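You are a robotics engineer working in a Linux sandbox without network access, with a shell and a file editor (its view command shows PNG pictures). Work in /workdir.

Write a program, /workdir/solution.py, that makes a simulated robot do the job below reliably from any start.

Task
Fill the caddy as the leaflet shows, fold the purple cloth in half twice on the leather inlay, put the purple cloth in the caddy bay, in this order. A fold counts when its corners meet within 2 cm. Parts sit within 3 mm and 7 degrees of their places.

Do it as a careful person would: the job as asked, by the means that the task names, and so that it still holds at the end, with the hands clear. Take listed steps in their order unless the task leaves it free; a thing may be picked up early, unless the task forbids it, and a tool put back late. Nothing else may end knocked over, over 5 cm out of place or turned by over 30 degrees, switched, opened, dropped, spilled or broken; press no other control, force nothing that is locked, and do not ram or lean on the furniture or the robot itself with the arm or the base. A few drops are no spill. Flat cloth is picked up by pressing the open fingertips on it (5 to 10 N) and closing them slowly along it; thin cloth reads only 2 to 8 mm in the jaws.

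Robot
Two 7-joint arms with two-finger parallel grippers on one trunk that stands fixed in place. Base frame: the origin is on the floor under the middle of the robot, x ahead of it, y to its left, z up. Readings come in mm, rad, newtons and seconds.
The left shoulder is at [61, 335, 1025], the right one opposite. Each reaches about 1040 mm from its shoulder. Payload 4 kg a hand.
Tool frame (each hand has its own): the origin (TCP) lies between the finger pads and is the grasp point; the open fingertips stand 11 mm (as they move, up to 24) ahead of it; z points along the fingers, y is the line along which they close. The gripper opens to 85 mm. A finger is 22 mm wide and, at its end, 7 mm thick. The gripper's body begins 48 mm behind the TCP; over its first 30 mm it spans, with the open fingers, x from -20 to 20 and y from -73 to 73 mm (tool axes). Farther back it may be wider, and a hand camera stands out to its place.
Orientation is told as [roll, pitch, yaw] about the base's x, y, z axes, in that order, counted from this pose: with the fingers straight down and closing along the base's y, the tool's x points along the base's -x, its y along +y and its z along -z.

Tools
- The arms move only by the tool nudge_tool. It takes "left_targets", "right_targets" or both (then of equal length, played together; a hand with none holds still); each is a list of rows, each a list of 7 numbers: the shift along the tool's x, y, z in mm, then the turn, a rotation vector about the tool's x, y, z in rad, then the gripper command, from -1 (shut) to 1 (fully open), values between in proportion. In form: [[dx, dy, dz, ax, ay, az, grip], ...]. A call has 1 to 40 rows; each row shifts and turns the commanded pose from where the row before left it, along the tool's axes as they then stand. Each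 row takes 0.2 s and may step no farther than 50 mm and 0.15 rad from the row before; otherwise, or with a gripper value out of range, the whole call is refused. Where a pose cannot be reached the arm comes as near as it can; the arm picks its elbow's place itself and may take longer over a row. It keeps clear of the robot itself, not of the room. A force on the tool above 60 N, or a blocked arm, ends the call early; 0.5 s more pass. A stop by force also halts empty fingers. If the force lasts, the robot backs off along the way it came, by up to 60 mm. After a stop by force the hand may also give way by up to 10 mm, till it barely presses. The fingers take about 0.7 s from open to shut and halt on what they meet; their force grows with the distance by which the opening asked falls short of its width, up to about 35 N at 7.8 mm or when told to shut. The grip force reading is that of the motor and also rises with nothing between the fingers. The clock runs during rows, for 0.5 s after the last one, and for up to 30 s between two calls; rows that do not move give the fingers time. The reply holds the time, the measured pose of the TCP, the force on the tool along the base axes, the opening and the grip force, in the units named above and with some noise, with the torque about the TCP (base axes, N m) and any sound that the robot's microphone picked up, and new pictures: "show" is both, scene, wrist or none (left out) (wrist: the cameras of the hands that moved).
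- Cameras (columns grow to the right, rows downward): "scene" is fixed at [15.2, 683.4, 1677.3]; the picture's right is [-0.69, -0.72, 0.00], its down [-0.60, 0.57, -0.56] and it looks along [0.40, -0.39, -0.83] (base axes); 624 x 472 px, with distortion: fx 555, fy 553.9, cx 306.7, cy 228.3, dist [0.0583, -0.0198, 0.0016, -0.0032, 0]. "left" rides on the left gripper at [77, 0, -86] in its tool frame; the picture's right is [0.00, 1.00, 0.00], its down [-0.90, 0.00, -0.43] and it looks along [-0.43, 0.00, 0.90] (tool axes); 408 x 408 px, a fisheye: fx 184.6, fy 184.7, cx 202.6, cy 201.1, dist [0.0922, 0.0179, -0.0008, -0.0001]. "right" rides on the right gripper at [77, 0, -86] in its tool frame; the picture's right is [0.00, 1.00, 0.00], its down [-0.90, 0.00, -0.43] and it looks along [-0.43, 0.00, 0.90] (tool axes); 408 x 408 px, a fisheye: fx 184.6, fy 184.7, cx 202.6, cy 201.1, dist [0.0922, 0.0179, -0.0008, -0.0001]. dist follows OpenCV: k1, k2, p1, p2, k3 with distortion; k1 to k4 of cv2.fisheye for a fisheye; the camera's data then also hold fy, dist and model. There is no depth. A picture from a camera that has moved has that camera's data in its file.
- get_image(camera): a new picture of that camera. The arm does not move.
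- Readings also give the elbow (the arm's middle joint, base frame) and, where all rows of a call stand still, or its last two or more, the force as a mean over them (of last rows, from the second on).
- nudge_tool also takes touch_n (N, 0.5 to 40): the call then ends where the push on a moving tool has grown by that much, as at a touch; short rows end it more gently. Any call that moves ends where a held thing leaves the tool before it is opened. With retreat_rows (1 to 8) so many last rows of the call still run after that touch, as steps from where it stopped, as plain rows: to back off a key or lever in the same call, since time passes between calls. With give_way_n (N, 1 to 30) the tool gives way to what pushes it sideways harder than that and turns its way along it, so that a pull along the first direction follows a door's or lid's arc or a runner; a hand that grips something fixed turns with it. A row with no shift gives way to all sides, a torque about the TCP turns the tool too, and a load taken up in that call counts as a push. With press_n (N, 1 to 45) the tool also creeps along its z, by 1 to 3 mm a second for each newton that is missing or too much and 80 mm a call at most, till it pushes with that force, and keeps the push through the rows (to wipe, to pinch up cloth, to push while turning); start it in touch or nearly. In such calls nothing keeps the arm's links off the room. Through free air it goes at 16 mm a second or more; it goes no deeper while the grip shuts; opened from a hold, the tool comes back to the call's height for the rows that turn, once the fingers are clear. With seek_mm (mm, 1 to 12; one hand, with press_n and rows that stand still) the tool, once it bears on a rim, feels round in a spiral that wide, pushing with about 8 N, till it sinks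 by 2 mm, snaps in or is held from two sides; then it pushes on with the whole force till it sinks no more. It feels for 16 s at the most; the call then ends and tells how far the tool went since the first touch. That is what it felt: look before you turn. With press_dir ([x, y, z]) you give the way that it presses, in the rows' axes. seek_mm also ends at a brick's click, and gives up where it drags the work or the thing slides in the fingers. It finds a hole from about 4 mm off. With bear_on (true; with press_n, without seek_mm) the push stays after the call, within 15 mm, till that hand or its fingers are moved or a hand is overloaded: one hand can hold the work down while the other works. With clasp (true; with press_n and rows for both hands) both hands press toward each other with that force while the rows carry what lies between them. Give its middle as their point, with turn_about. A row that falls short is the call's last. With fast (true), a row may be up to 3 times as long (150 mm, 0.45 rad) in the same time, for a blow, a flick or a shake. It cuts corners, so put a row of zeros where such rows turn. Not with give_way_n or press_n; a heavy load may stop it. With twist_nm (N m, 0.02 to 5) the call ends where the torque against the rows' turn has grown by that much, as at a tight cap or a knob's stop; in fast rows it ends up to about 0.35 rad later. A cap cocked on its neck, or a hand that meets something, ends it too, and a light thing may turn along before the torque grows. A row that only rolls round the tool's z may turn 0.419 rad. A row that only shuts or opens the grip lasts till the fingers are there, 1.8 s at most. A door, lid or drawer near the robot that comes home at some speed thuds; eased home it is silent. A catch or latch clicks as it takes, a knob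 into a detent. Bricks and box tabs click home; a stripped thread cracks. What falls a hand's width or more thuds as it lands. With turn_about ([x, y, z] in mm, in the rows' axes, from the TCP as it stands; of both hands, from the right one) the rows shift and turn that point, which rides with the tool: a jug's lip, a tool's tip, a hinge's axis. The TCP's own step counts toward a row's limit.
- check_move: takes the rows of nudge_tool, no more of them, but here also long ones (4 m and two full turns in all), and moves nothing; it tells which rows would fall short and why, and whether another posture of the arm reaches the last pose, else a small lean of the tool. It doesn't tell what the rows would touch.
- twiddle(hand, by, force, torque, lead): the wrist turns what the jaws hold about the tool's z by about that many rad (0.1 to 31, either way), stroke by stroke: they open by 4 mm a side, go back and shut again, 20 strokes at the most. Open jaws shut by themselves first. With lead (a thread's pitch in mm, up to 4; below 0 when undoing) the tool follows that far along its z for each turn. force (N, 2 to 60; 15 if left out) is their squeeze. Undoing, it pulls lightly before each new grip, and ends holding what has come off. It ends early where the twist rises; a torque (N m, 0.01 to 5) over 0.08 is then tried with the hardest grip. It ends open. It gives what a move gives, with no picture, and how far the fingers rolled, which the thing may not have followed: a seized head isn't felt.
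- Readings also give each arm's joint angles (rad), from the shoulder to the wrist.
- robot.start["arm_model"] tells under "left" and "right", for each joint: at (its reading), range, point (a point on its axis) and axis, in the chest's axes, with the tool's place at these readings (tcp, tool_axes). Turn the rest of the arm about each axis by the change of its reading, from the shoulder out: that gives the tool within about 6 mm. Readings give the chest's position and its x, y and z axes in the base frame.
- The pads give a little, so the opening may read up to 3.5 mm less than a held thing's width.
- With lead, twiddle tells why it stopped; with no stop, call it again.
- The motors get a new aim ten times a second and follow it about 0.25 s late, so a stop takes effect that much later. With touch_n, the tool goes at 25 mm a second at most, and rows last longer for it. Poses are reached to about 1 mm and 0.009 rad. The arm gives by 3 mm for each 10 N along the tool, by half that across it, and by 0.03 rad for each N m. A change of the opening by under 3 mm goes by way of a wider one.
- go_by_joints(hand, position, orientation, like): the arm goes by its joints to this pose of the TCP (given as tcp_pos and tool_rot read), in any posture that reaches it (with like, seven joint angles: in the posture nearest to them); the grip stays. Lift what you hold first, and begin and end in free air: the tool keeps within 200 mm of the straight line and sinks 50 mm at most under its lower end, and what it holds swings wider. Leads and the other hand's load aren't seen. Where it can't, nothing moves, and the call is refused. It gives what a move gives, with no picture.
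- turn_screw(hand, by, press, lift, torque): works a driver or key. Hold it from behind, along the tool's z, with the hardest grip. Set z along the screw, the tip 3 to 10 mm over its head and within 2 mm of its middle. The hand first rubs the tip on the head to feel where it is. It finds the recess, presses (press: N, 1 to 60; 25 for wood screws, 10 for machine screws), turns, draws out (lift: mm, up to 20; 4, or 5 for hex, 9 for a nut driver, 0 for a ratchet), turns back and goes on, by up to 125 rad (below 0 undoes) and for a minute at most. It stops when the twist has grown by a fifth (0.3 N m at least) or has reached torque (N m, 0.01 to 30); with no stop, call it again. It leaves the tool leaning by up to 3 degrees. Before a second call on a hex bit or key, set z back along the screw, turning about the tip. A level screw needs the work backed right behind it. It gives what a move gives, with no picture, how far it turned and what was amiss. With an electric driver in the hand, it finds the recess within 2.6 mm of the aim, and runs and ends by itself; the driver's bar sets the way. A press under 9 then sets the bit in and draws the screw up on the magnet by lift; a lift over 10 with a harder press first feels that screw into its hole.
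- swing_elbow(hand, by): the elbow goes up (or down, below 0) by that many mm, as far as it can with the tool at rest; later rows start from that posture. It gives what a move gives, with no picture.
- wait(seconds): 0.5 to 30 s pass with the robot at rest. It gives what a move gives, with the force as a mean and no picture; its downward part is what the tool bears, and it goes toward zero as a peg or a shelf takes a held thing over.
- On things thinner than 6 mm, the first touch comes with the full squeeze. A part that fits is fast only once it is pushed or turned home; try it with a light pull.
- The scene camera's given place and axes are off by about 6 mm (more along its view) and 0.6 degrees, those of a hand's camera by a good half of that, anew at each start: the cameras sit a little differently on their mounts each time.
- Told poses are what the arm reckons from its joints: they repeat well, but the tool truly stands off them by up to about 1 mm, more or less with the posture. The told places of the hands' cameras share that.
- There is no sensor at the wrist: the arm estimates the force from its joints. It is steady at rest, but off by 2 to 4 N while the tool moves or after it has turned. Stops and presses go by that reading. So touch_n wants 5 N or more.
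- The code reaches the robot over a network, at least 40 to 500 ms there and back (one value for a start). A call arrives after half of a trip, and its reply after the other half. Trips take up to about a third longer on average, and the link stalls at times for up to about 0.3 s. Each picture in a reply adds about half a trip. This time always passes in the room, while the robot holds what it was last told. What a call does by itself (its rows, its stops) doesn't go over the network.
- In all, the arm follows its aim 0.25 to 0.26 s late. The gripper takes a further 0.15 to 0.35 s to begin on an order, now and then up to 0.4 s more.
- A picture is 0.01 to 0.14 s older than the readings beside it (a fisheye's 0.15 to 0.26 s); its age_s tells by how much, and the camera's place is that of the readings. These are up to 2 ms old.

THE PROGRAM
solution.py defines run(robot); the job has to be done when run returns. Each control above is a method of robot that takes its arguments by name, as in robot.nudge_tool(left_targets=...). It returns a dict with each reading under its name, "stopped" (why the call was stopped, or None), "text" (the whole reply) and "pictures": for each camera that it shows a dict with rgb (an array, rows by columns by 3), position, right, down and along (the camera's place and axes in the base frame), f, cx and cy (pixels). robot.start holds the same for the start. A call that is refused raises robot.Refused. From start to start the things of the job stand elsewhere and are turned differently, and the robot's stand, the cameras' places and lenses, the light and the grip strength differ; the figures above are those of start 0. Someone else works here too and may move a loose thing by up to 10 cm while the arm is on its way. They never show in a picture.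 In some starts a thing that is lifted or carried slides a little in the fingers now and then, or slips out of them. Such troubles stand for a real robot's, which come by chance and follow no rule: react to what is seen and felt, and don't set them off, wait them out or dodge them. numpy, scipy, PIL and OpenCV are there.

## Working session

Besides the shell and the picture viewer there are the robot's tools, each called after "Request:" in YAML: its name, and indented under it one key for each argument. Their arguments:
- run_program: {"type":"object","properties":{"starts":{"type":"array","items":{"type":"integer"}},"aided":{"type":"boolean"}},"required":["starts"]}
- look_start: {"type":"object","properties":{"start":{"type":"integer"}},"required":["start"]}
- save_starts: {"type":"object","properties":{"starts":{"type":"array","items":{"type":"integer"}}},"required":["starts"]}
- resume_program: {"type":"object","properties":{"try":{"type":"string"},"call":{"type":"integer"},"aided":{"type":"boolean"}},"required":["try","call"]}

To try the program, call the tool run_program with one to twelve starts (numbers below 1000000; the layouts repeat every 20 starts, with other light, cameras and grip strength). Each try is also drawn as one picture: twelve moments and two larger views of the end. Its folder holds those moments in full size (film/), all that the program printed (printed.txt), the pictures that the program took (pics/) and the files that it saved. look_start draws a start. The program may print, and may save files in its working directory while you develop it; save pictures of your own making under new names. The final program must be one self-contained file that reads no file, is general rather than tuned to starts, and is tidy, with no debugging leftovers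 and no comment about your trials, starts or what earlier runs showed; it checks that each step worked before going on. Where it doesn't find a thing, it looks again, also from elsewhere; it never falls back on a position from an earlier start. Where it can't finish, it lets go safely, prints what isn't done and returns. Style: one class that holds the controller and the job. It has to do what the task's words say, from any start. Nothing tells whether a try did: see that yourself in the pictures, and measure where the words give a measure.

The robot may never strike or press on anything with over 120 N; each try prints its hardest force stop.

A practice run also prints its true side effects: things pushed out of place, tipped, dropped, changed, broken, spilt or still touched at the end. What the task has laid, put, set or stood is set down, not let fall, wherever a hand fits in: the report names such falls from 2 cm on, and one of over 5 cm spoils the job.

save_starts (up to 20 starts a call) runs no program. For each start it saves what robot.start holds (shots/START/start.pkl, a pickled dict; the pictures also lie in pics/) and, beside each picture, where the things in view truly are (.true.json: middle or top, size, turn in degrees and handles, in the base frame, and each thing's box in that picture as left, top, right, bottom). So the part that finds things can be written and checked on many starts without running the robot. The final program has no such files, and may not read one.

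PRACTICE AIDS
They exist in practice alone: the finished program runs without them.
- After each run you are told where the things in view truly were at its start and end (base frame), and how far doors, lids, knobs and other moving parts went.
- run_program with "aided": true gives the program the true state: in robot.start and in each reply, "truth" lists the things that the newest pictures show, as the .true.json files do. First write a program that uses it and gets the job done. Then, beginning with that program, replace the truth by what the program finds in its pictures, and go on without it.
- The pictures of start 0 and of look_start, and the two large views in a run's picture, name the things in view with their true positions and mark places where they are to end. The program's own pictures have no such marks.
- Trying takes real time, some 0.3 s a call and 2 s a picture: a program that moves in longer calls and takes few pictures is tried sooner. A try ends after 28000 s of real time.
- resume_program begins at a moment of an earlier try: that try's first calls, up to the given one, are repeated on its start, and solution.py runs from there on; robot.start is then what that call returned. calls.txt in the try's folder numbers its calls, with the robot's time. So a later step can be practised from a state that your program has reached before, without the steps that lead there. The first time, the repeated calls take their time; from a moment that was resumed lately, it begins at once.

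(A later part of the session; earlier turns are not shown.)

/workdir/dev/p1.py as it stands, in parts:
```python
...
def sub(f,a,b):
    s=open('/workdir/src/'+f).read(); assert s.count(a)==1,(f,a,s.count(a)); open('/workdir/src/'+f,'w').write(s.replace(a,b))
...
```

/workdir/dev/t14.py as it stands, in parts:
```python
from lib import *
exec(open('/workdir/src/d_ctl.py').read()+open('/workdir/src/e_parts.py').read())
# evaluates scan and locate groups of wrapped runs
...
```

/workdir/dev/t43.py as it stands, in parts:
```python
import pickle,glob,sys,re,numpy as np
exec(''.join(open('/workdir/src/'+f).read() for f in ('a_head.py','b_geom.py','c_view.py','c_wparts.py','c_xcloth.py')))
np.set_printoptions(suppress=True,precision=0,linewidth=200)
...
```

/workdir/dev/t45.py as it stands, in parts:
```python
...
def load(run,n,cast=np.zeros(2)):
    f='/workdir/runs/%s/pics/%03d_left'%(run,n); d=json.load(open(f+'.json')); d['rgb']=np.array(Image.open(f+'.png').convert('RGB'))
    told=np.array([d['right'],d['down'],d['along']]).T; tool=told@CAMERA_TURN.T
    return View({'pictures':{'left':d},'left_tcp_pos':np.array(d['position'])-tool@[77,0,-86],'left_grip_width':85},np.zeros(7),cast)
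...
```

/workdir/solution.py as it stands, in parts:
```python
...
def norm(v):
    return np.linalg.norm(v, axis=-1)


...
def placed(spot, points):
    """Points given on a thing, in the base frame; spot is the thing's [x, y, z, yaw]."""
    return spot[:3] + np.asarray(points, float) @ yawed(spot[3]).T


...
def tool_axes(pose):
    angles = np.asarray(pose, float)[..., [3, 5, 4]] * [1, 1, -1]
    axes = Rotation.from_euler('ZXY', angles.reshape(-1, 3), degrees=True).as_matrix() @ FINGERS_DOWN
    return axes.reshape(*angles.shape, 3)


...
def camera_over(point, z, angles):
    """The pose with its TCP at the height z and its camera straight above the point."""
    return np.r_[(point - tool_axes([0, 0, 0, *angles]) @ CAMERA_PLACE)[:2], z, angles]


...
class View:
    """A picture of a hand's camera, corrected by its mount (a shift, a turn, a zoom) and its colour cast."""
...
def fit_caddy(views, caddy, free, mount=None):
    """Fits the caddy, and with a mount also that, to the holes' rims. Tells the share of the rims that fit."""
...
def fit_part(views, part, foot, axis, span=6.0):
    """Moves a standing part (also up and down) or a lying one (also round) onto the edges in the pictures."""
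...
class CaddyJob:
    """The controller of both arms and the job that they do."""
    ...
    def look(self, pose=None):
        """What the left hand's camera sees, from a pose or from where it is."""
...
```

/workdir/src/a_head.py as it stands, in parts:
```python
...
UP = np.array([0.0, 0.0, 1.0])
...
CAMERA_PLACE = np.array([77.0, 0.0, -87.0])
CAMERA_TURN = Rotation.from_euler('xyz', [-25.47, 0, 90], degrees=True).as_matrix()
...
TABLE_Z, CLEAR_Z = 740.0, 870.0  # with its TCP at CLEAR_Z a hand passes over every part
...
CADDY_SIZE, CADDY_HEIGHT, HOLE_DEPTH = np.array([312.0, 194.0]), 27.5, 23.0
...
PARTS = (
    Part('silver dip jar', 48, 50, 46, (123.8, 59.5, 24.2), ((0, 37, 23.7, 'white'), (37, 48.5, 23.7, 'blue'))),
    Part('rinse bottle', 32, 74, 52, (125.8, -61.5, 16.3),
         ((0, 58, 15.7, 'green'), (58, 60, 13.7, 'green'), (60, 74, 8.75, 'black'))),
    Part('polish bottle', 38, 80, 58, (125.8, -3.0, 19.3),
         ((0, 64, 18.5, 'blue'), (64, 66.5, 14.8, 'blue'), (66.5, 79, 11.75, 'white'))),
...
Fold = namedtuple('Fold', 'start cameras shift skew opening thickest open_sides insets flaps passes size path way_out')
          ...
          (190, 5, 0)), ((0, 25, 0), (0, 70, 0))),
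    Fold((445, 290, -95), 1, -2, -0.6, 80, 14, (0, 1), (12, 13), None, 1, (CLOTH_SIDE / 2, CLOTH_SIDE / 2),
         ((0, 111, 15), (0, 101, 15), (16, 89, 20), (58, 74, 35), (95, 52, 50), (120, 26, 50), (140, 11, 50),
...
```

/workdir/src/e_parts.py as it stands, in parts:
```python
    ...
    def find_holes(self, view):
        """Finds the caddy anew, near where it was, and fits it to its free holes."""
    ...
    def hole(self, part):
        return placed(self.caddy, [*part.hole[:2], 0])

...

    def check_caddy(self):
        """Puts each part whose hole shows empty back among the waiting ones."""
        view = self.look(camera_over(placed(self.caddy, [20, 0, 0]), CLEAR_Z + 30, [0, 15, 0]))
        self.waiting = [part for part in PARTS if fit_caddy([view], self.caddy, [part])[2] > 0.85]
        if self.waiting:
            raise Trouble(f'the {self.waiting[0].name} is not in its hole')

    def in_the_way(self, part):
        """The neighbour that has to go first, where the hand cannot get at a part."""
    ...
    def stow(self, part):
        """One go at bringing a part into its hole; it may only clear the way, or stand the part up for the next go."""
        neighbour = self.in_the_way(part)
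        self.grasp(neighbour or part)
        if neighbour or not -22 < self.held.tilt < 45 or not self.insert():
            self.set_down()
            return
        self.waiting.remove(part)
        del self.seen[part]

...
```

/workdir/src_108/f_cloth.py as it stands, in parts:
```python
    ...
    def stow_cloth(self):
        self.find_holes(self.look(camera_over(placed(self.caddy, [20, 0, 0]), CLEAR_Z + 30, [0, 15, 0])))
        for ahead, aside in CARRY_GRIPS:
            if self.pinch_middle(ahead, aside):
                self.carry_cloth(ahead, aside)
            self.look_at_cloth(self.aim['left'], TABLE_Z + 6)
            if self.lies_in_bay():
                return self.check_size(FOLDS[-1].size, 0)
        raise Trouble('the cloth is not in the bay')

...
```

Request:
run_program:
  starts: [854,855,856,857,858,859,860,861,862,863,864,865]

```text
start 854: the program ran to its end; ended at 531 s after 255 calls; force stops 0; side effects: none; picture: runs/109_start854/film.png
truly, at the start (base frame, mm): silver dip jar middle [587.0, -10.0, 769.0], turned 104.0 degrees; polish bottle middle [395.0, 129.0, 780.0], turned -13.0 degrees; rinse bottle middle [385.0, -155.0, 777.0], turned -41.0 degrees; rouge stick middle [385.0, -31.0, 773.0], turned -124.0 degrees; swab tube middle [678.0, 152.0, 773.0], turned 112.0 degrees; wax stick middle [397.0, 48.0, 770.0], turned 135.0 degrees; dusting brush middle [556.0, -199.0, 776.0], turned 35.0 degrees; purple cloth middle [583.0, 237.0, 740.0], its own corners [[432.0, 340.0, 741.0], [477.0, 95.0, 741.0], [725.0, 137.0, 741.0], [680.0, 382.0, 742.0]], 100% lying open; leather inlay top [520.0, 230.0, 740.0], turned -90.0 degrees; caddy bay top [459.0, 520.0, 745.0], turned -90.0 degrees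; caddy middle [515.0, 520.0, 754.0], turned -90.0 degrees; grey goods tray middle [487.0, -46.0, 745.0], turned -90.0 degrees
truly, at the end (base frame, mm): silver dip jar middle [640.0, 580.0, 770.0], turned 100.0 degrees; polish bottle middle [641.0, 517.0, 785.0], turned -69.0 degrees; rinse bottle middle [641.0, 458.0, 782.0], turned -47.0 degrees; rouge stick middle [581.0, 586.0, 774.0], turned -94.0 degrees; swab tube middle [582.0, 538.0, 777.0], turned 61.0 degrees; wax stick middle [581.0, 493.0, 775.0], turned 162.0 degrees; dusting brush middle [581.0, 451.0, 781.0], turned 140.0 degrees; purple cloth middle [449.0, 511.0, 754.0], its own corners [[389.0, 569.0, 747.0], [454.0, 562.0, 746.0], [400.0, 572.0, 746.0], [395.0, 572.0, 746.0]], 24% lying open; leather inlay top [520.0, 230.0, 740.0], turned -90.0 degrees; caddy bay top [459.0, 520.0, 745.0], turned -90.0 degrees; caddy middle [515.0, 520.0, 754.0], turned -90.0 degrees
The caddy is filled and the folded cloth lies in its bay.

start 855: the program ran to its end; ended at 1062 s after 482 calls; force stops 0; side effects: none; picture: runs/109_start855/film.png
truly, at the start (base frame, mm): silver dip jar middle [502.0, 5.0, 769.0], turned 61.0 degrees; polish bottle middle [650.0, 26.0, 784.0], turned 7.0 degrees; rinse bottle middle [617.0, 127.0, 777.0], turned -65.0 degrees; rouge stick middle [482.0, -117.0, 769.0], turned -63.0 degrees; swab tube middle [736.0, 159.0, 772.0], turned -126.0 degrees; wax stick middle [383.0, -112.0, 770.0], turned -124.0 degrees; dusting brush middle [826.0, -25.0, 776.0], turned -106.0 degrees; purple cloth middle [571.0, 279.0, 740.0], its own corners [[443.0, 409.0, 741.0], [439.0, 160.0, 741.0], [692.0, 153.0, 741.0], [696.0, 402.0, 742.0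]], 100% lying open; leather inlay top [570.0, 280.0, 740.0], turned -90.0 degrees; caddy bay top [508.0, 570.0, 745.0], turned -90.0 degrees; caddy middle [565.0, 570.0, 754.0], turned -90.0 degrees
truly, at the end (base frame, mm): silver dip jar middle [690.0, 631.0, 770.0], turned 78.0 degrees; polish bottle middle [691.0, 567.0, 785.0], turned 85.0 degrees; rinse bottle middle [691.0, 508.0, 782.0], turned -63.0 degrees; rouge stick middle [632.0, 636.0, 774.0], turned -48.0 degrees; swab tube middle [631.0, 589.0, 777.0], turned 76.0 degrees; wax stick middle [631.0, 543.0, 775.0], turned -94.0 degrees; dusting brush middle [630.0, 501.0, 781.0], turned -93.0 degrees; purple cloth middle [512.0, 561.0, 753.0], its own corners [[480.0, 629.0, 748.0], [451.0, 618.0, 746.0], [471.0, 631.0, 747.0], [494.0, 629.0, 748.0]], 26% lying open; leather inlay top [570.0, 280.0, 740.0], turned -90.0 degrees; caddy bay top [508.0, 570.0, 745.0], turned -90.0 degrees; caddy middle [565.0, 570.0, 754.0], turned -90.0 degrees
Looking again: the rinse bottle is not in the fingers.
Looking again: the swab tube is not in the fingers.
Looking again: the left hand did not get there: stopped in row 15 (left hand): the held thing left the tool; the commanded pose is now the measured one.
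Looking again: the left hand did not get there: stopped in row 9 (left hand): the held thing left the tool; the commanded pose is now the measured one.
The caddy is filled and the folded cloth lies in its bay.

start 856: the program ran to its end; ended at 569 s after 245 calls; force stops 0; side effects: none; picture: runs/109_start856/film.png
truly, at the start (base frame, mm): silver dip jar middle [483.0, 123.0, 766.0], turned -135.0 degrees; polish bottle middle [252.0, -200.0, 780.0], turned 82.0 degrees; rinse bottle middle [217.0, -3.0, 777.0], turned -152.0 degrees; rouge stick middle [424.0, -99.0, 773.0], turned -164.0 degrees; swab tube middle [366.0, -126.0, 776.0], turned -33.0 degrees; wax stick middle [339.0, -217.0, 770.0], turned -46.0 degrees; dusting brush middle [591.0, -97.0, 776.0], turned -91.0 degrees; purple cloth middle [465.0, 148.0, 740.0], its own corners [[348.0, 289.0, 741.0], [324.0, 41.0, 741.0], [575.0, 14.0, 741.0], [599.0, 262.0, 742.0]], 100% lying open; leather inlay top [420.0, 180.0, 740.0], turned -90.0 degrees; caddy bay top [359.0, 470.0, 745.0], turned -90.0 degrees; grey goods tray middle [415.0, -95.0, 745.0], turned -90.0 degrees; caddy middle [415.0, 470.0, 754.0], turned -90.0 degrees; silver care set leaflet middle [759.0, 250.0, 873.0], turned -87.0 degrees
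truly, at the end (base frame, mm): silver dip jar middle [539.0, 530.0, 770.0], turned -131.0 degrees; polish bottle middle [541.0, 466.0, 785.0], turned 48.0 degrees; rinse bottle middle [541.0, 408.0, 782.0], turned -152.0 degrees; rouge stick middle [481.0, 536.0, 774.0], turned -178.0 degrees; swab tube middle [481.0, 488.0, 777.0], turned -61.0 degrees; wax stick middle [481.0, 442.0, 775.0], turned -12.0 degrees; dusting brush middle [480.0, 401.0, 781.0], turned -118.0 degrees; purple cloth middle [354.0, 462.0, 750.0], its own corners [[289.0, 519.0, 749.0], [294.0, 515.0, 746.0], [298.0, 519.0, 746.0], [295.0, 519.0, 747.0]], 26% lying open; leather inlay top [420.0, 180.0, 740.0], turned -90.0 degrees; caddy bay top [359.0, 470.0, 745.0], turned -90.0 degrees; caddy middle [415.0, 470.0, 754.0], turned -90.0 degrees
The caddy is filled and the folded cloth lies in its bay.

start 857: the program ran to its end; ended at 539 s after 245 calls; force stops 0; side effects: none; picture: runs/109_start857/film.png
truly, at the start (base frame, mm): silver dip jar middle [531.0, -310.0, 765.0], turned -129.0 degrees; polish bottle middle [401.0, -23.0, 780.0], turned -32.0 degrees; rinse bottle middle [547.0, -178.0, 781.0], turned -175.0 degrees; rouge stick middle [419.0, -255.0, 769.0], turned 90.0 degrees; swab tube middle [602.0, 51.0, 773.0], turned -86.0 degrees; wax stick middle [486.0, -134.0, 774.0], turned 136.0 degrees; dusting brush middle [370.0, -214.0, 776.0], turned -137.0 degrees; purple cloth middle [622.0, 128.0, 740.0], its own corners [[473.0, 234.0, 741.0], [513.0, -12.0, 741.0], [762.0, 26.0, 741.0], [722.0, 271.0, 742.0]], 100% lying open; leather inlay top [570.0, 130.0, 740.0], turned -90.0 degrees; caddy bay top [508.0, 420.0, 745.0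], turned -90.0 degrees; grey goods tray middle [565.0, -145.0, 745.0], turned -90.0 degrees; caddy middle [565.0, 420.0, 754.0], turned -90.0 degrees
truly, at the end (base frame, mm): silver dip jar middle [689.0, 479.0, 770.0], turned -32.0 degrees; polish bottle middle [692.0, 417.0, 785.0], turned -82.0 degrees; rinse bottle middle [691.0, 358.0, 782.0], turned 159.0 degrees; rouge stick middle [630.0, 486.0, 774.0], turned 134.0 degrees; swab tube middle [631.0, 439.0, 777.0], turned -122.0 degrees; wax stick middle [631.0, 393.0, 775.0], turned 158.0 degrees; dusting brush middle [630.0, 351.0, 781.0], turned -150.0 degrees; purple cloth middle [503.0, 409.0, 751.0], its own corners [[445.0, 471.0, 749.0], [449.0, 468.0, 746.0], [450.0, 470.0, 746.0], [452.0, 472.0, 747.0]], 23% lying open; leather inlay top [570.0, 130.0, 740.0], turned -90.0 degrees; caddy bay top [508.0, 420.0, 745.0], turned -90.0 degrees; caddy middle [565.0, 420.0, 754.0], turned -90.0 degrees
The caddy is filled and the folded cloth lies in its bay.

start 858: the program ran to its end; ended at 550 s after 240 calls; force stops 0; side effects: none; picture: runs/109_start858/film.png
truly, at the start (base frame, mm): silver dip jar middle [577.0, -83.0, 769.0], turned -129.0 degrees; polish bottle middle [362.0, 93.0, 780.0], turned -129.0 degrees; rinse bottle middle [401.0, -248.0, 777.0], turned -95.0 degrees; rouge stick middle [362.0, 11.0, 769.0], turned 98.0 degrees; swab tube middle [317.0, -90.0, 772.0], turned -141.0 degrees; wax stick middle [657.0, -76.0, 774.0], turned -151.0 degrees; dusting brush middle [529.0, -172.0, 776.0], turned 33.0 degrees; purple cloth middle [566.0, 131.0, 740.0], its own corners [[402.0, 213.0, 741.0], [480.0, -24.0, 741.0], [721.0, 52.0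, 741.0], [643.0, 289.0, 742.0]], 100% lying open; leather inlay top [520.0, 180.0, 740.0], turned -90.0 degrees; caddy bay top [458.0, 470.0, 745.0], turned -90.0 degrees; grey goods tray middle [515.0, -95.0, 745.0], turned -90.0 degrees; caddy middle [515.0, 470.0, 754.0], turned -90.0 degrees; silver care set leaflet middle [860.0, 183.0, 873.0], turned -82.0 degrees
truly, at the end (base frame, mm): silver dip jar middle [639.0, 530.0, 770.0], turned -129.0 degrees; polish bottle middle [641.0, 467.0, 785.0], turned -167.0 degrees; rinse bottle middle [641.0, 408.0, 782.0], turned -88.0 degrees; rouge stick middle [580.0, 536.0, 774.0], turned 105.0 degrees; swab tube middle [581.0, 488.0, 777.0], turned -157.0 degrees; wax stick middle [582.0, 443.0, 775.0], turned -140.0 degrees; dusting brush middle [580.0, 401.0, 781.0], turned 12.0 degrees; purple cloth middle [452.0, 460.0, 752.0], its own corners [[401.0, 513.0, 750.0], [389.0, 514.0, 746.0], [386.0, 518.0, 747.0], [406.0, 520.0, 747.0]], 26% lying open; leather inlay top [520.0, 180.0, 740.0], turned -90.0 degrees; caddy bay top [458.0, 470.0, 745.0], turned -90.0 degrees; caddy middle [515.0, 470.0, 754.0], turned -90.0 degrees
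The caddy is filled and the folded cloth lies in its bay.

start 859: the program ran to its end; ended at 531 s after 250 calls; force stops 0; side effects: none; picture: runs/109_start859/film.png
truly, at the start (base frame, mm): silver dip jar middle [360.0, -97.0, 769.0], turned -25.0 degrees; polish bottle middle [574.0, -7.0, 780.0], turned -80.0 degrees; rinse bottle middle [409.0, 58.0, 778.0], turned 100.0 degrees; rouge stick middle [506.0, 36.0, 770.0], turned 169.0 degrees; swab tube middle [417.0, -243.0, 772.0], turned -116.0 degrees; wax stick middle [484.0, -121.0, 774.0], turned 159.0 degrees; dusting brush middle [380.0, -19.0, 776.0], turned 82.0 degrees; purple cloth middle [427.0, 141.0, 740.0], its own corners [[263.0, 223.0, 741.0], [341.0, -14.0, 741.0], [581.0, 62.0, 741.0], [504.0, 298.0, 742.0]], 100% lying open; leather inlay top [420.0, 180.0, 740.0], turned -90.0 degrees; caddy bay top [359.0, 470.0, 745.0], turned -90.0 degrees; caddy middle [415.0, 470.0, 754.0], turned -90.0 degrees; grey goods tray middle [415.0, -95.0, 745.0], turned -90.0 degrees; silver care set leaflet middle [732.0, 180.0, 873.0], turned -85.0 degrees
truly, at the end (base frame, mm): silver dip jar middle [539.0, 530.0, 770.0], turned -23.0 degrees; polish bottle middle [541.0, 467.0, 785.0], turned -136.0 degrees; rinse bottle middle [540.0, 408.0, 782.0], turned 102.0 degrees; rouge stick middle [481.0, 536.0, 774.0], turned 168.0 degrees; swab tube middle [481.0, 488.0, 777.0], turned -143.0 degrees; wax stick middle [480.0, 443.0, 775.0], turned -170.0 degrees; dusting brush middle [480.0, 400.0, 781.0], turned 154.0 degrees; purple cloth middle [351.0, 460.0, 754.0], its own corners [[296.0, 518.0, 749.0], [296.0, 517.0, 746.0], [294.0, 515.0, 746.0],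 [299.0, 518.0, 747.0]], 21% lying open; leather inlay top [420.0, 180.0, 740.0], turned -90.0 degrees; caddy bay top [359.0, 470.0, 745.0], turned -90.0 degrees; caddy middle [415.0, 470.0, 754.0], turned -90.0 degrees
The caddy is filled and the folded cloth lies in its bay.

start 860: the program ran to its end; ended at 596 s after 244 calls; force stops 0; side effects: none; picture: runs/109_start860/film.png
truly, at the start (base frame, mm): silver dip jar middle [590.0, 197.0, 766.0], turned -43.0 degrees; polish bottle middle [341.0, 130.0, 780.0], turned 1.0 degrees; rinse bottle middle [510.0, 53.0, 781.0], turned 138.0 degrees; rouge stick middle [397.0, 204.0, 770.0], turned 56.0 degrees; swab tube middle [470.0, -26.0, 776.0], turned 62.0 degrees; wax stick middle [513.0, 116.0, 771.0], turned 102.0 degrees; dusting brush middle [567.0, 41.0, 780.0], turned 160.0 degrees; purple cloth middle [504.0, 230.0, 740.0], its own corners [[379.0, 363.0, 741.0], [370.0, 113.0, 741.0], [622.0, 102.0, 741.0], [630.0, 351.0, 742.0]], 100% lying open; leather inlay top [520.0, 280.0, 740.0], turned -90.0 degrees; caddy bay top [458.0, 570.0, 745.0], turned -90.0 degrees; grey goods tray middle [515.0, 5.0, 745.0], turned -90.0 degrees; caddy middle [515.0, 570.0, 754.0], turned -90.0 degrees
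truly, at the end (base frame, mm): silver dip jar middle [640.0, 630.0, 770.0], turned -46.0 degrees; polish bottle middle [641.0, 567.0, 785.0], turned -46.0 degrees; rinse bottle middle [640.0, 508.0, 782.0], turned 142.0 degrees; rouge stick middle [580.0, 636.0, 774.0], turned 47.0 degrees; swab tube middle [581.0, 588.0, 777.0], turned 39.0 degrees; wax stick middle [581.0, 543.0, 775.0], turned 119.0 degrees; dusting brush middle [581.0, 501.0, 781.0], turned -139.0 degrees; purple cloth middle [441.0, 554.0, 755.0], its own corners [[398.0, 613.0, 748.0], [364.0, 547.0, 752.0], [389.0, 622.0, 746.0], [408.0, 618.0, 748.0]], 25% lying open; leather inlay top [520.0, 280.0, 740.0], turned -90.0 degrees; caddy bay top [458.0, 570.0, 745.0], turned -90.0 degrees; caddy middle [515.0, 570.0, 754.0], turned -90.0 degrees
The caddy is filled and the folded cloth lies in its bay.

start 861: the program ran to its end; ended at 763 s after 314 calls; force stops 0; side effects: none; picture: runs/109_start861/film.png
truly, at the start (base frame, mm): silver dip jar middle [315.0, 94.0, 765.0], turned -146.0 degrees; polish bottle middle [469.0, 126.0, 781.0], turned 57.0 degrees; rinse bottle middle [457.0, -129.0, 777.0], turned 115.0 degrees; rouge stick middle [281.0, -82.0, 773.0], turned -134.0 degrees; swab tube middle [557.0, -22.0, 776.0], turned 141.0 degrees; wax stick middle [341.0, -49.0, 774.0], turned -45.0 degrees; dusting brush middle [375.0, -237.0, 776.0], turned 149.0 degrees; purple cloth middle [422.0, 228.0, 740.0], its own corners [[294.0, 359.0, 741.0], [289.0, 110.0, 740.0], [542.0, 103.0, 741.0], [546.0, 352.0, 742.0]], 100% lying open; leather inlay top [420.0, 230.0, 740.0], turned -90.0 degrees; caddy bay top [359.0, 520.0, 745.0], turned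 -90.0 degrees; caddy middle [415.0, 520.0, 754.0], turned -90.0 degrees; grey goods tray middle [415.0, -44.0, 745.0], turned -90.0 degrees; silver care set leaflet middle [764.0, 305.0, 873.0], turned -85.0 degrees
truly, at the end (base frame, mm): silver dip jar middle [540.0, 577.0, 770.0], turned -155.0 degrees; polish bottle middle [541.0, 513.0, 785.0], turned 0.0 degrees; rinse bottle middle [542.0, 455.0, 782.0], turned 120.0 degrees; rouge stick middle [481.0, 581.0, 774.0], turned -139.0 degrees; swab tube middle [557.0, -22.0, 776.0], turned 141.0 degrees; wax stick middle [341.0, -49.0, 774.0], turned -45.0 degrees; dusting brush middle [375.0, -237.0, 776.0], turned 149.0 degrees; purple cloth middle [422.0, 228.0, 740.0], its own corners [[294.0, 359.0, 741.0], [289.0, 110.0, 741.0], [542.0, 103.0, 741.0], [546.0, 352.0, 742.0]], 100% lying open; leather inlay top [420.0, 230.0, 740.0], turned -90.0 degrees; caddy bay top [359.0, 516.0, 745.0], turned -90.0 degrees; caddy middle [415.0, 516.0, 754.0], turned -90.0 degrees; silver care set leaflet middle [764.0, 305.0, 873.0], turned -85.0 degrees
Looking again: the rouge stick is not in the fingers.
Looking again: the rouge stick is not where it was.
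Looking again: the rouge stick is not where it was.
Looking again: the rouge stick is not where it was.
Looking again: the rouge stick is not where it was.
Looking again: the rouge stick is not where it was.
Looking again: the rouge stick is not where it was.
Looking again: the rouge stick is not where it was.
Stopped: not all parts went in. Not done: fill the caddy; find the cloth; fold the cloth once; fold it again; put it in the bay.

start 862: the program ran to its end; ended at 553 s after 251 calls; force stops 0; side effects: none; picture: runs/109_start862/film.png
truly, at the start (base frame, mm): silver dip jar middle [406.0, -4.0, 766.0], turned -179.0 degrees; polish bottle middle [634.0, -130.0, 784.0], turned 123.0 degrees; rinse bottle middle [362.0, -277.0, 777.0], turned 143.0 degrees; rouge stick middle [363.0, -182.0, 773.0], turned -162.0 degrees; swab tube middle [667.0, 5.0, 772.0], turned -151.0 degrees; wax stick middle [500.0, -293.0, 770.0], turned -147.0 degrees; dusting brush middle [396.0, -104.0, 780.0], turned 11.0 degrees; purple cloth middle [503.0, 76.0, 740.0], its own corners [[376.0, 207.0, 741.0], [369.0, -42.0, 741.0], [622.0, -51.0, 741.0], [628.0, 198.0, 742.0]], 100% lying open; leather inlay top [520.0, 130.0, 740.0], turned -90.0 degrees; caddy bay top [458.0, 420.0, 745.0], turned -90.0 degrees; caddy middle [515.0, 420.0, 754.0], turned -90.0 degrees; grey goods tray middle [498.0, -147.0, 745.0], turned -91.0 degrees; silver care set leaflet middle [831.0, 213.0, 873.0], turned -83.0 degrees
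truly, at the end (base frame, mm): silver dip jar middle [639.0, 480.0, 770.0], turned 178.0 degrees; polish bottle middle [641.0, 418.0, 785.0], turned 80.0 degrees; rinse bottle middle [641.0, 358.0, 782.0], turned 149.0 degrees; rouge stick middle [581.0, 486.0, 774.0], turned -102.0 degrees; swab tube middle [581.0, 439.0, 777.0], turned 148.0 degrees; wax stick middle [581.0, 393.0, 775.0], turned -71.0 degrees; dusting brush middle [580.0, 352.0, 781.0], turned 80.0 degrees; purple cloth middle [465.0, 412.0, 754.0], its own corners [[421.0, 475.0, 751.0], [407.0, 468.0, 746.0], [421.0, 479.0, 747.0], [441.0, 481.0, 750.0]], 23% lying open; leather inlay top [520.0, 130.0, 740.0], turned -90.0 degrees; caddy bay top [458.0, 420.0, 745.0], turned -90.0 degrees; caddy middle [515.0, 420.0, 754.0], turned -90.0 degrees
The caddy is filled and the folded cloth lies in its bay.

start 863: the program ran to its end; ended at 550 s after 252 calls; force stops 0; side effects: none; picture: runs/109_start863/film.png
truly, at the start (base frame, mm): silver dip jar middle [530.0, -230.0, 765.0], turned -24.0 degrees; polish bottle middle [646.0, 100.0, 780.0], turned -132.0 degrees; rinse bottle middle [759.0, 2.0, 777.0], turned 112.0 degrees; rouge stick middle [450.0, -200.0, 769.0], turned 121.0 degrees; swab tube middle [333.0, 19.0, 772.0], turned 111.0 degrees; wax stick middle [527.0, -58.0, 774.0], turned 104.0 degrees; dusting brush middle [646.0, -16.0, 780.0], turned -81.0 degrees; purple cloth middle [521.0, 229.0, 740.0], its own corners [[394.0, 359.0, 741.0], [389.0, 110.0, 741.0], [642.0, 103.0, 740.0], [646.0, 352.0, 742.0]], 100% lying open; leather inlay top [520.0, 230.0, 740.0], turned -90.0 degrees; caddy bay top [458.0, 520.0, 745.0], turned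 -90.0 degrees; caddy middle [515.0, 520.0, 754.0], turned -90.0 degrees
truly, at the end (base frame, mm): silver dip jar middle [640.0, 586.0, 770.0], turned -26.0 degrees; polish bottle middle [643.0, 525.0, 785.0], turned 164.0 degrees; rinse bottle middle [642.0, 464.0, 782.0], turned 59.0 degrees; rouge stick middle [581.0, 594.0, 774.0], turned 141.0 degrees; swab tube middle [581.0, 546.0, 777.0], turned 70.0 degrees; wax stick middle [582.0, 500.0, 775.0], turned 131.0 degrees; dusting brush middle [581.0, 458.0, 781.0], turned -7.0 degrees; purple cloth middle [437.0, 515.0, 755.0], its own corners [[406.0, 581.0, 754.0], [375.0, 540.0, 750.0], [396.0, 587.0, 753.0], [419.0, 582.0, 759.0]], 22% lying open; leather inlay top [520.0, 230.0, 740.0], turned -90.0 degrees; caddy bay top [459.0, 527.0, 745.0], turned -90.0 degrees; caddy middle [516.0, 527.0, 754.0], turned -90.0 degrees
The caddy is filled and the folded cloth lies in its bay.

start 864: the program ran to its end; ended at 555 s after 249 calls; force stops 0; side effects: none; picture: runs/109_start864/film.png
truly, at the start (base frame, mm): silver dip jar middle [395.0, 97.0, 765.0], turned 7.0 degrees; polish bottle middle [562.0, -178.0, 780.0], turned -68.0 degrees; rinse bottle middle [558.0, 99.0, 778.0], turned 170.0 degrees; rouge stick middle [392.0, 12.0, 773.0], turned -128.0 degrees; swab tube middle [639.0, 164.0, 773.0], turned -56.0 degrees; wax stick middle [427.0, -41.0, 774.0], turned -137.0 degrees; dusting brush middle [484.0, 7.0, 780.0], turned -77.0 degrees; purple cloth middle [546.0, 206.0, 740.0], its own corners [[385.0, 292.0, 741.0], [456.0, 53.0, 741.0], [698.0, 122.0, 741.0], [627.0, 361.0, 742.0]], 100% lying open; leather inlay top [520.0, 230.0, 740.0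], turned -90.0 degrees; caddy bay top [459.0, 520.0, 745.0], turned -90.0 degrees; caddy middle [515.0, 520.0, 754.0], turned -90.0 degrees; grey goods tray middle [492.0, -39.0, 745.0], turned -90.0 degrees
truly, at the end (base frame, mm): silver dip jar middle [639.0, 580.0, 770.0], turned 6.0 degrees; polish bottle middle [642.0, 517.0, 785.0], turned -111.0 degrees; rinse bottle middle [642.0, 458.0, 782.0], turned 163.0 degrees; rouge stick middle [582.0, 585.0, 774.0], turned -118.0 degrees; swab tube middle [582.0, 538.0, 777.0], turned -108.0 degrees; wax stick middle [581.0, 493.0, 775.0], turned -134.0 degrees; dusting brush middle [580.0, 450.0, 781.0], turned 4.0 degrees; purple cloth middle [446.0, 509.0, 753.0], its own corners [[394.0, 566.0, 750.0], [378.0, 558.0, 746.0], [387.0, 572.0, 746.0], [400.0, 566.0, 747.0]], 25% lying open; leather inlay top [520.0, 230.0, 740.0], turned -90.0 degrees; caddy bay top [459.0, 520.0, 745.0], turned -90.0 degrees; caddy middle [515.0, 520.0, 754.0], turned -90.0 degrees
The caddy is filled and the folded cloth lies in its bay.

start 865: the program ran to its end; ended at 605 s after 286 calls; force stops 0; side effects: none; picture: runs/109_start865/film.png
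truly, at the start (base frame, mm): silver dip jar middle [776.0, -57.0, 765.0], turned -7.0 degrees; polish bottle middle [453.0, -70.0, 784.0], turned -68.0 degrees; rinse bottle middle [548.0, -198.0, 777.0], turned -89.0 degrees; rouge stick middle [370.0, -169.0, 769.0], turned -134.0 degrees; swab tube middle [388.0, -38.0, 772.0], turned -109.0 degrees; wax stick middle [645.0, -82.0, 774.0], turned 52.0 degrees; dusting brush middle [716.0, 121.0, 776.0], turned -76.0 degrees; purple cloth middle [580.0, 127.0, 740.0], its own corners [[445.0, 250.0, 741.0], [454.0, 1.0, 741.0], [706.0, 8.0, 741.0], [697.0, 256.0, 742.0]], 100% lying open; leather inlay top [570.0, 180.0, 740.0], turned -90.0 degrees; caddy bay top [509.0, 470.0, 745.0], turned -90.0 degrees; caddy middle [565.0, 470.0, 754.0], turned -90.0 degrees; grey goods tray middle [565.0, -95.0, 745.0], turned -90.0 degrees; silver care set leaflet middle [887.0, 261.0, 873.0], turned -83.0 degrees
truly, at the end (base frame, mm): silver dip jar middle [686.0, 532.0, 770.0], turned 53.0 degrees; polish bottle middle [686.0, 470.0, 785.0], turned -118.0 degrees; rinse bottle middle [685.0, 411.0, 782.0], turned -146.0 degrees; rouge stick middle [628.0, 539.0, 774.0], turned -112.0 degrees; swab tube middle [626.0, 493.0, 777.0], turned -160.0 degrees; wax stick middle [627.0, 446.0, 775.0], turned 54.0 degrees; dusting brush middle [625.0, 404.0, 781.0], turned -110.0 degrees; purple cloth middle [505.0, 470.0, 751.0], its own corners [[448.0, 533.0, 749.0], [449.0, 525.0, 746.0], [461.0, 530.0, 747.0], [445.0, 530.0, 746.0]], 25% lying open; leather inlay top [570.0, 180.0, 740.0], turned -90.0 degrees; caddy bay top [504.0, 475.0, 745.0], turned -91.0 degrees; caddy middle [560.0, 475.0, 754.0], turned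 -91.0 degrees
The caddy is filled and the folded cloth lies in its bay.
```

```bash
cd /workdir; cp solution.py final_109.py; python3 - <<'E'
exec(open('/workdir/dev/p1.py').read())
sub('a_head.py','Fold((445, 290, -95), 1, -2, -0.6,','Fold((445, 290, -95), 1, 0, -0.6,')
sub('e_parts.py','''    def check_caddy(self):
        """Puts each part whose hole shows empty back among the waiting ones."""
        view = self.look(camera_over(placed(self.caddy, [20, 0, 0]), CLEAR_Z + 30, [0, 15, 0]))
''','''    def look_at_caddy(self):
        return self.look(camera_over(placed(self.caddy, [20, 0, 0]), CLEAR_Z + 30, [0, 15, 0]))

    def is_in_hole(self, part):
        """Whether a part that has left the fingers stands in its hole."""
        view, foot = self.look_at_caddy(), self.hole(part) - HOLE_DEPTH * UP
        seen = fit_part([view], part, foot, UP)
        covered = fit_caddy([view], self.caddy, [part])[2] < 0.85
        return covered and seen.score > 0.1 and norm((seen.foot - foot)[:2]) < 12

    def check_caddy(self):
        """Puts each part whose hole shows empty back among the waiting ones."""
        view = self.look_at_caddy()
''')
sub('e_parts.py','''        neighbour = self.in_the_way(part)
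''','''        if part not in self.seen and self.is_in_hole(part):
            return self.waiting.remove(part)
        neighbour = self.in_the_way(part)
''')
sub('f_cloth.py','''self.find_holes(self.look(camera_over(placed(self.caddy, [20, 0, 0]), CLEAR_Z + 30, [0, 15, 0])))''','''self.find_holes(self.look_at_caddy())''')
E
./mk.sh; awk 'length>120' solution.py; timeout 40 python3 - <<'E'
import numpy as np, json, glob
from PIL import Image
exec(open('/workdir/solution.py').read())
for run,c in (('109_start856',[415,470]),('109_start857',[565,420]),('109_start862',[515,420])):
    caddy=np.r_[c,767.5,0]; want=camera_over(placed(caddy,[20,0,0]),CLEAR_Z+30,[0,15,0]); want=want[:3]+tool_axes(want)@CAMERA_PLACE
    F=[f for f in sorted(glob.glob(f'/workdir/runs/{run}/pics/*_left.json')) if norm(json.load(open(f))['position']-want)<12]
    d=json.load(open(F[-1])); d['rgb']=np.array(Image.open(F[-1][:-4]+'png').convert('RGB'))
    tool=np.array([d['right'],d['down'],d['along']]).T@CAMERA_TURN.T
    v=View({'pictures':{'left':d},'left_tcp_pos':d['position']-tool@CAMERA_PLACE,'left_grip_width':30},np.zeros(7),np.zeros(2))
    j=CaddyJob.__new__(CaddyJob); j.caddy=caddy; j.look=lambda p:v; out=[]
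    for p in PARTS:
        foot=j.hole(p)-HOLE_DEPTH*UP; s=fit_part([v],p,foot,UP); out.append('%.2f/%.0f/%.2f/%d'%(s.score,norm((s.foot-foot)[:2]),fit_caddy([v],caddy,[p])[2],j.is_in_hole(p)))
    print(run,*out)
E
```

```text
109_start856 0.45/9/0.25/1 0.13/4/0.56/1 0.17/3/0.47/1 0.61/7/0.36/1 0.54/5/0.64/1 0.90/3/0.08/1 0.44/3/0.61/1
109_start857 0.21/4/0.31/1 0.11/7/0.53/1 0.17/10/0.44/1 0.64/6/0.36/1 0.54/6/0.58/1 0.84/3/0.14/1 0.29/5/0.58/1
109_start862 0.52/6/0.36/1 0.13/2/0.53/1 0.26/5/0.47/1 0.20/4/0.33/1 0.27/3/0.47/1 1.03/0/0.14/1 0.36/2/0.58/1
```

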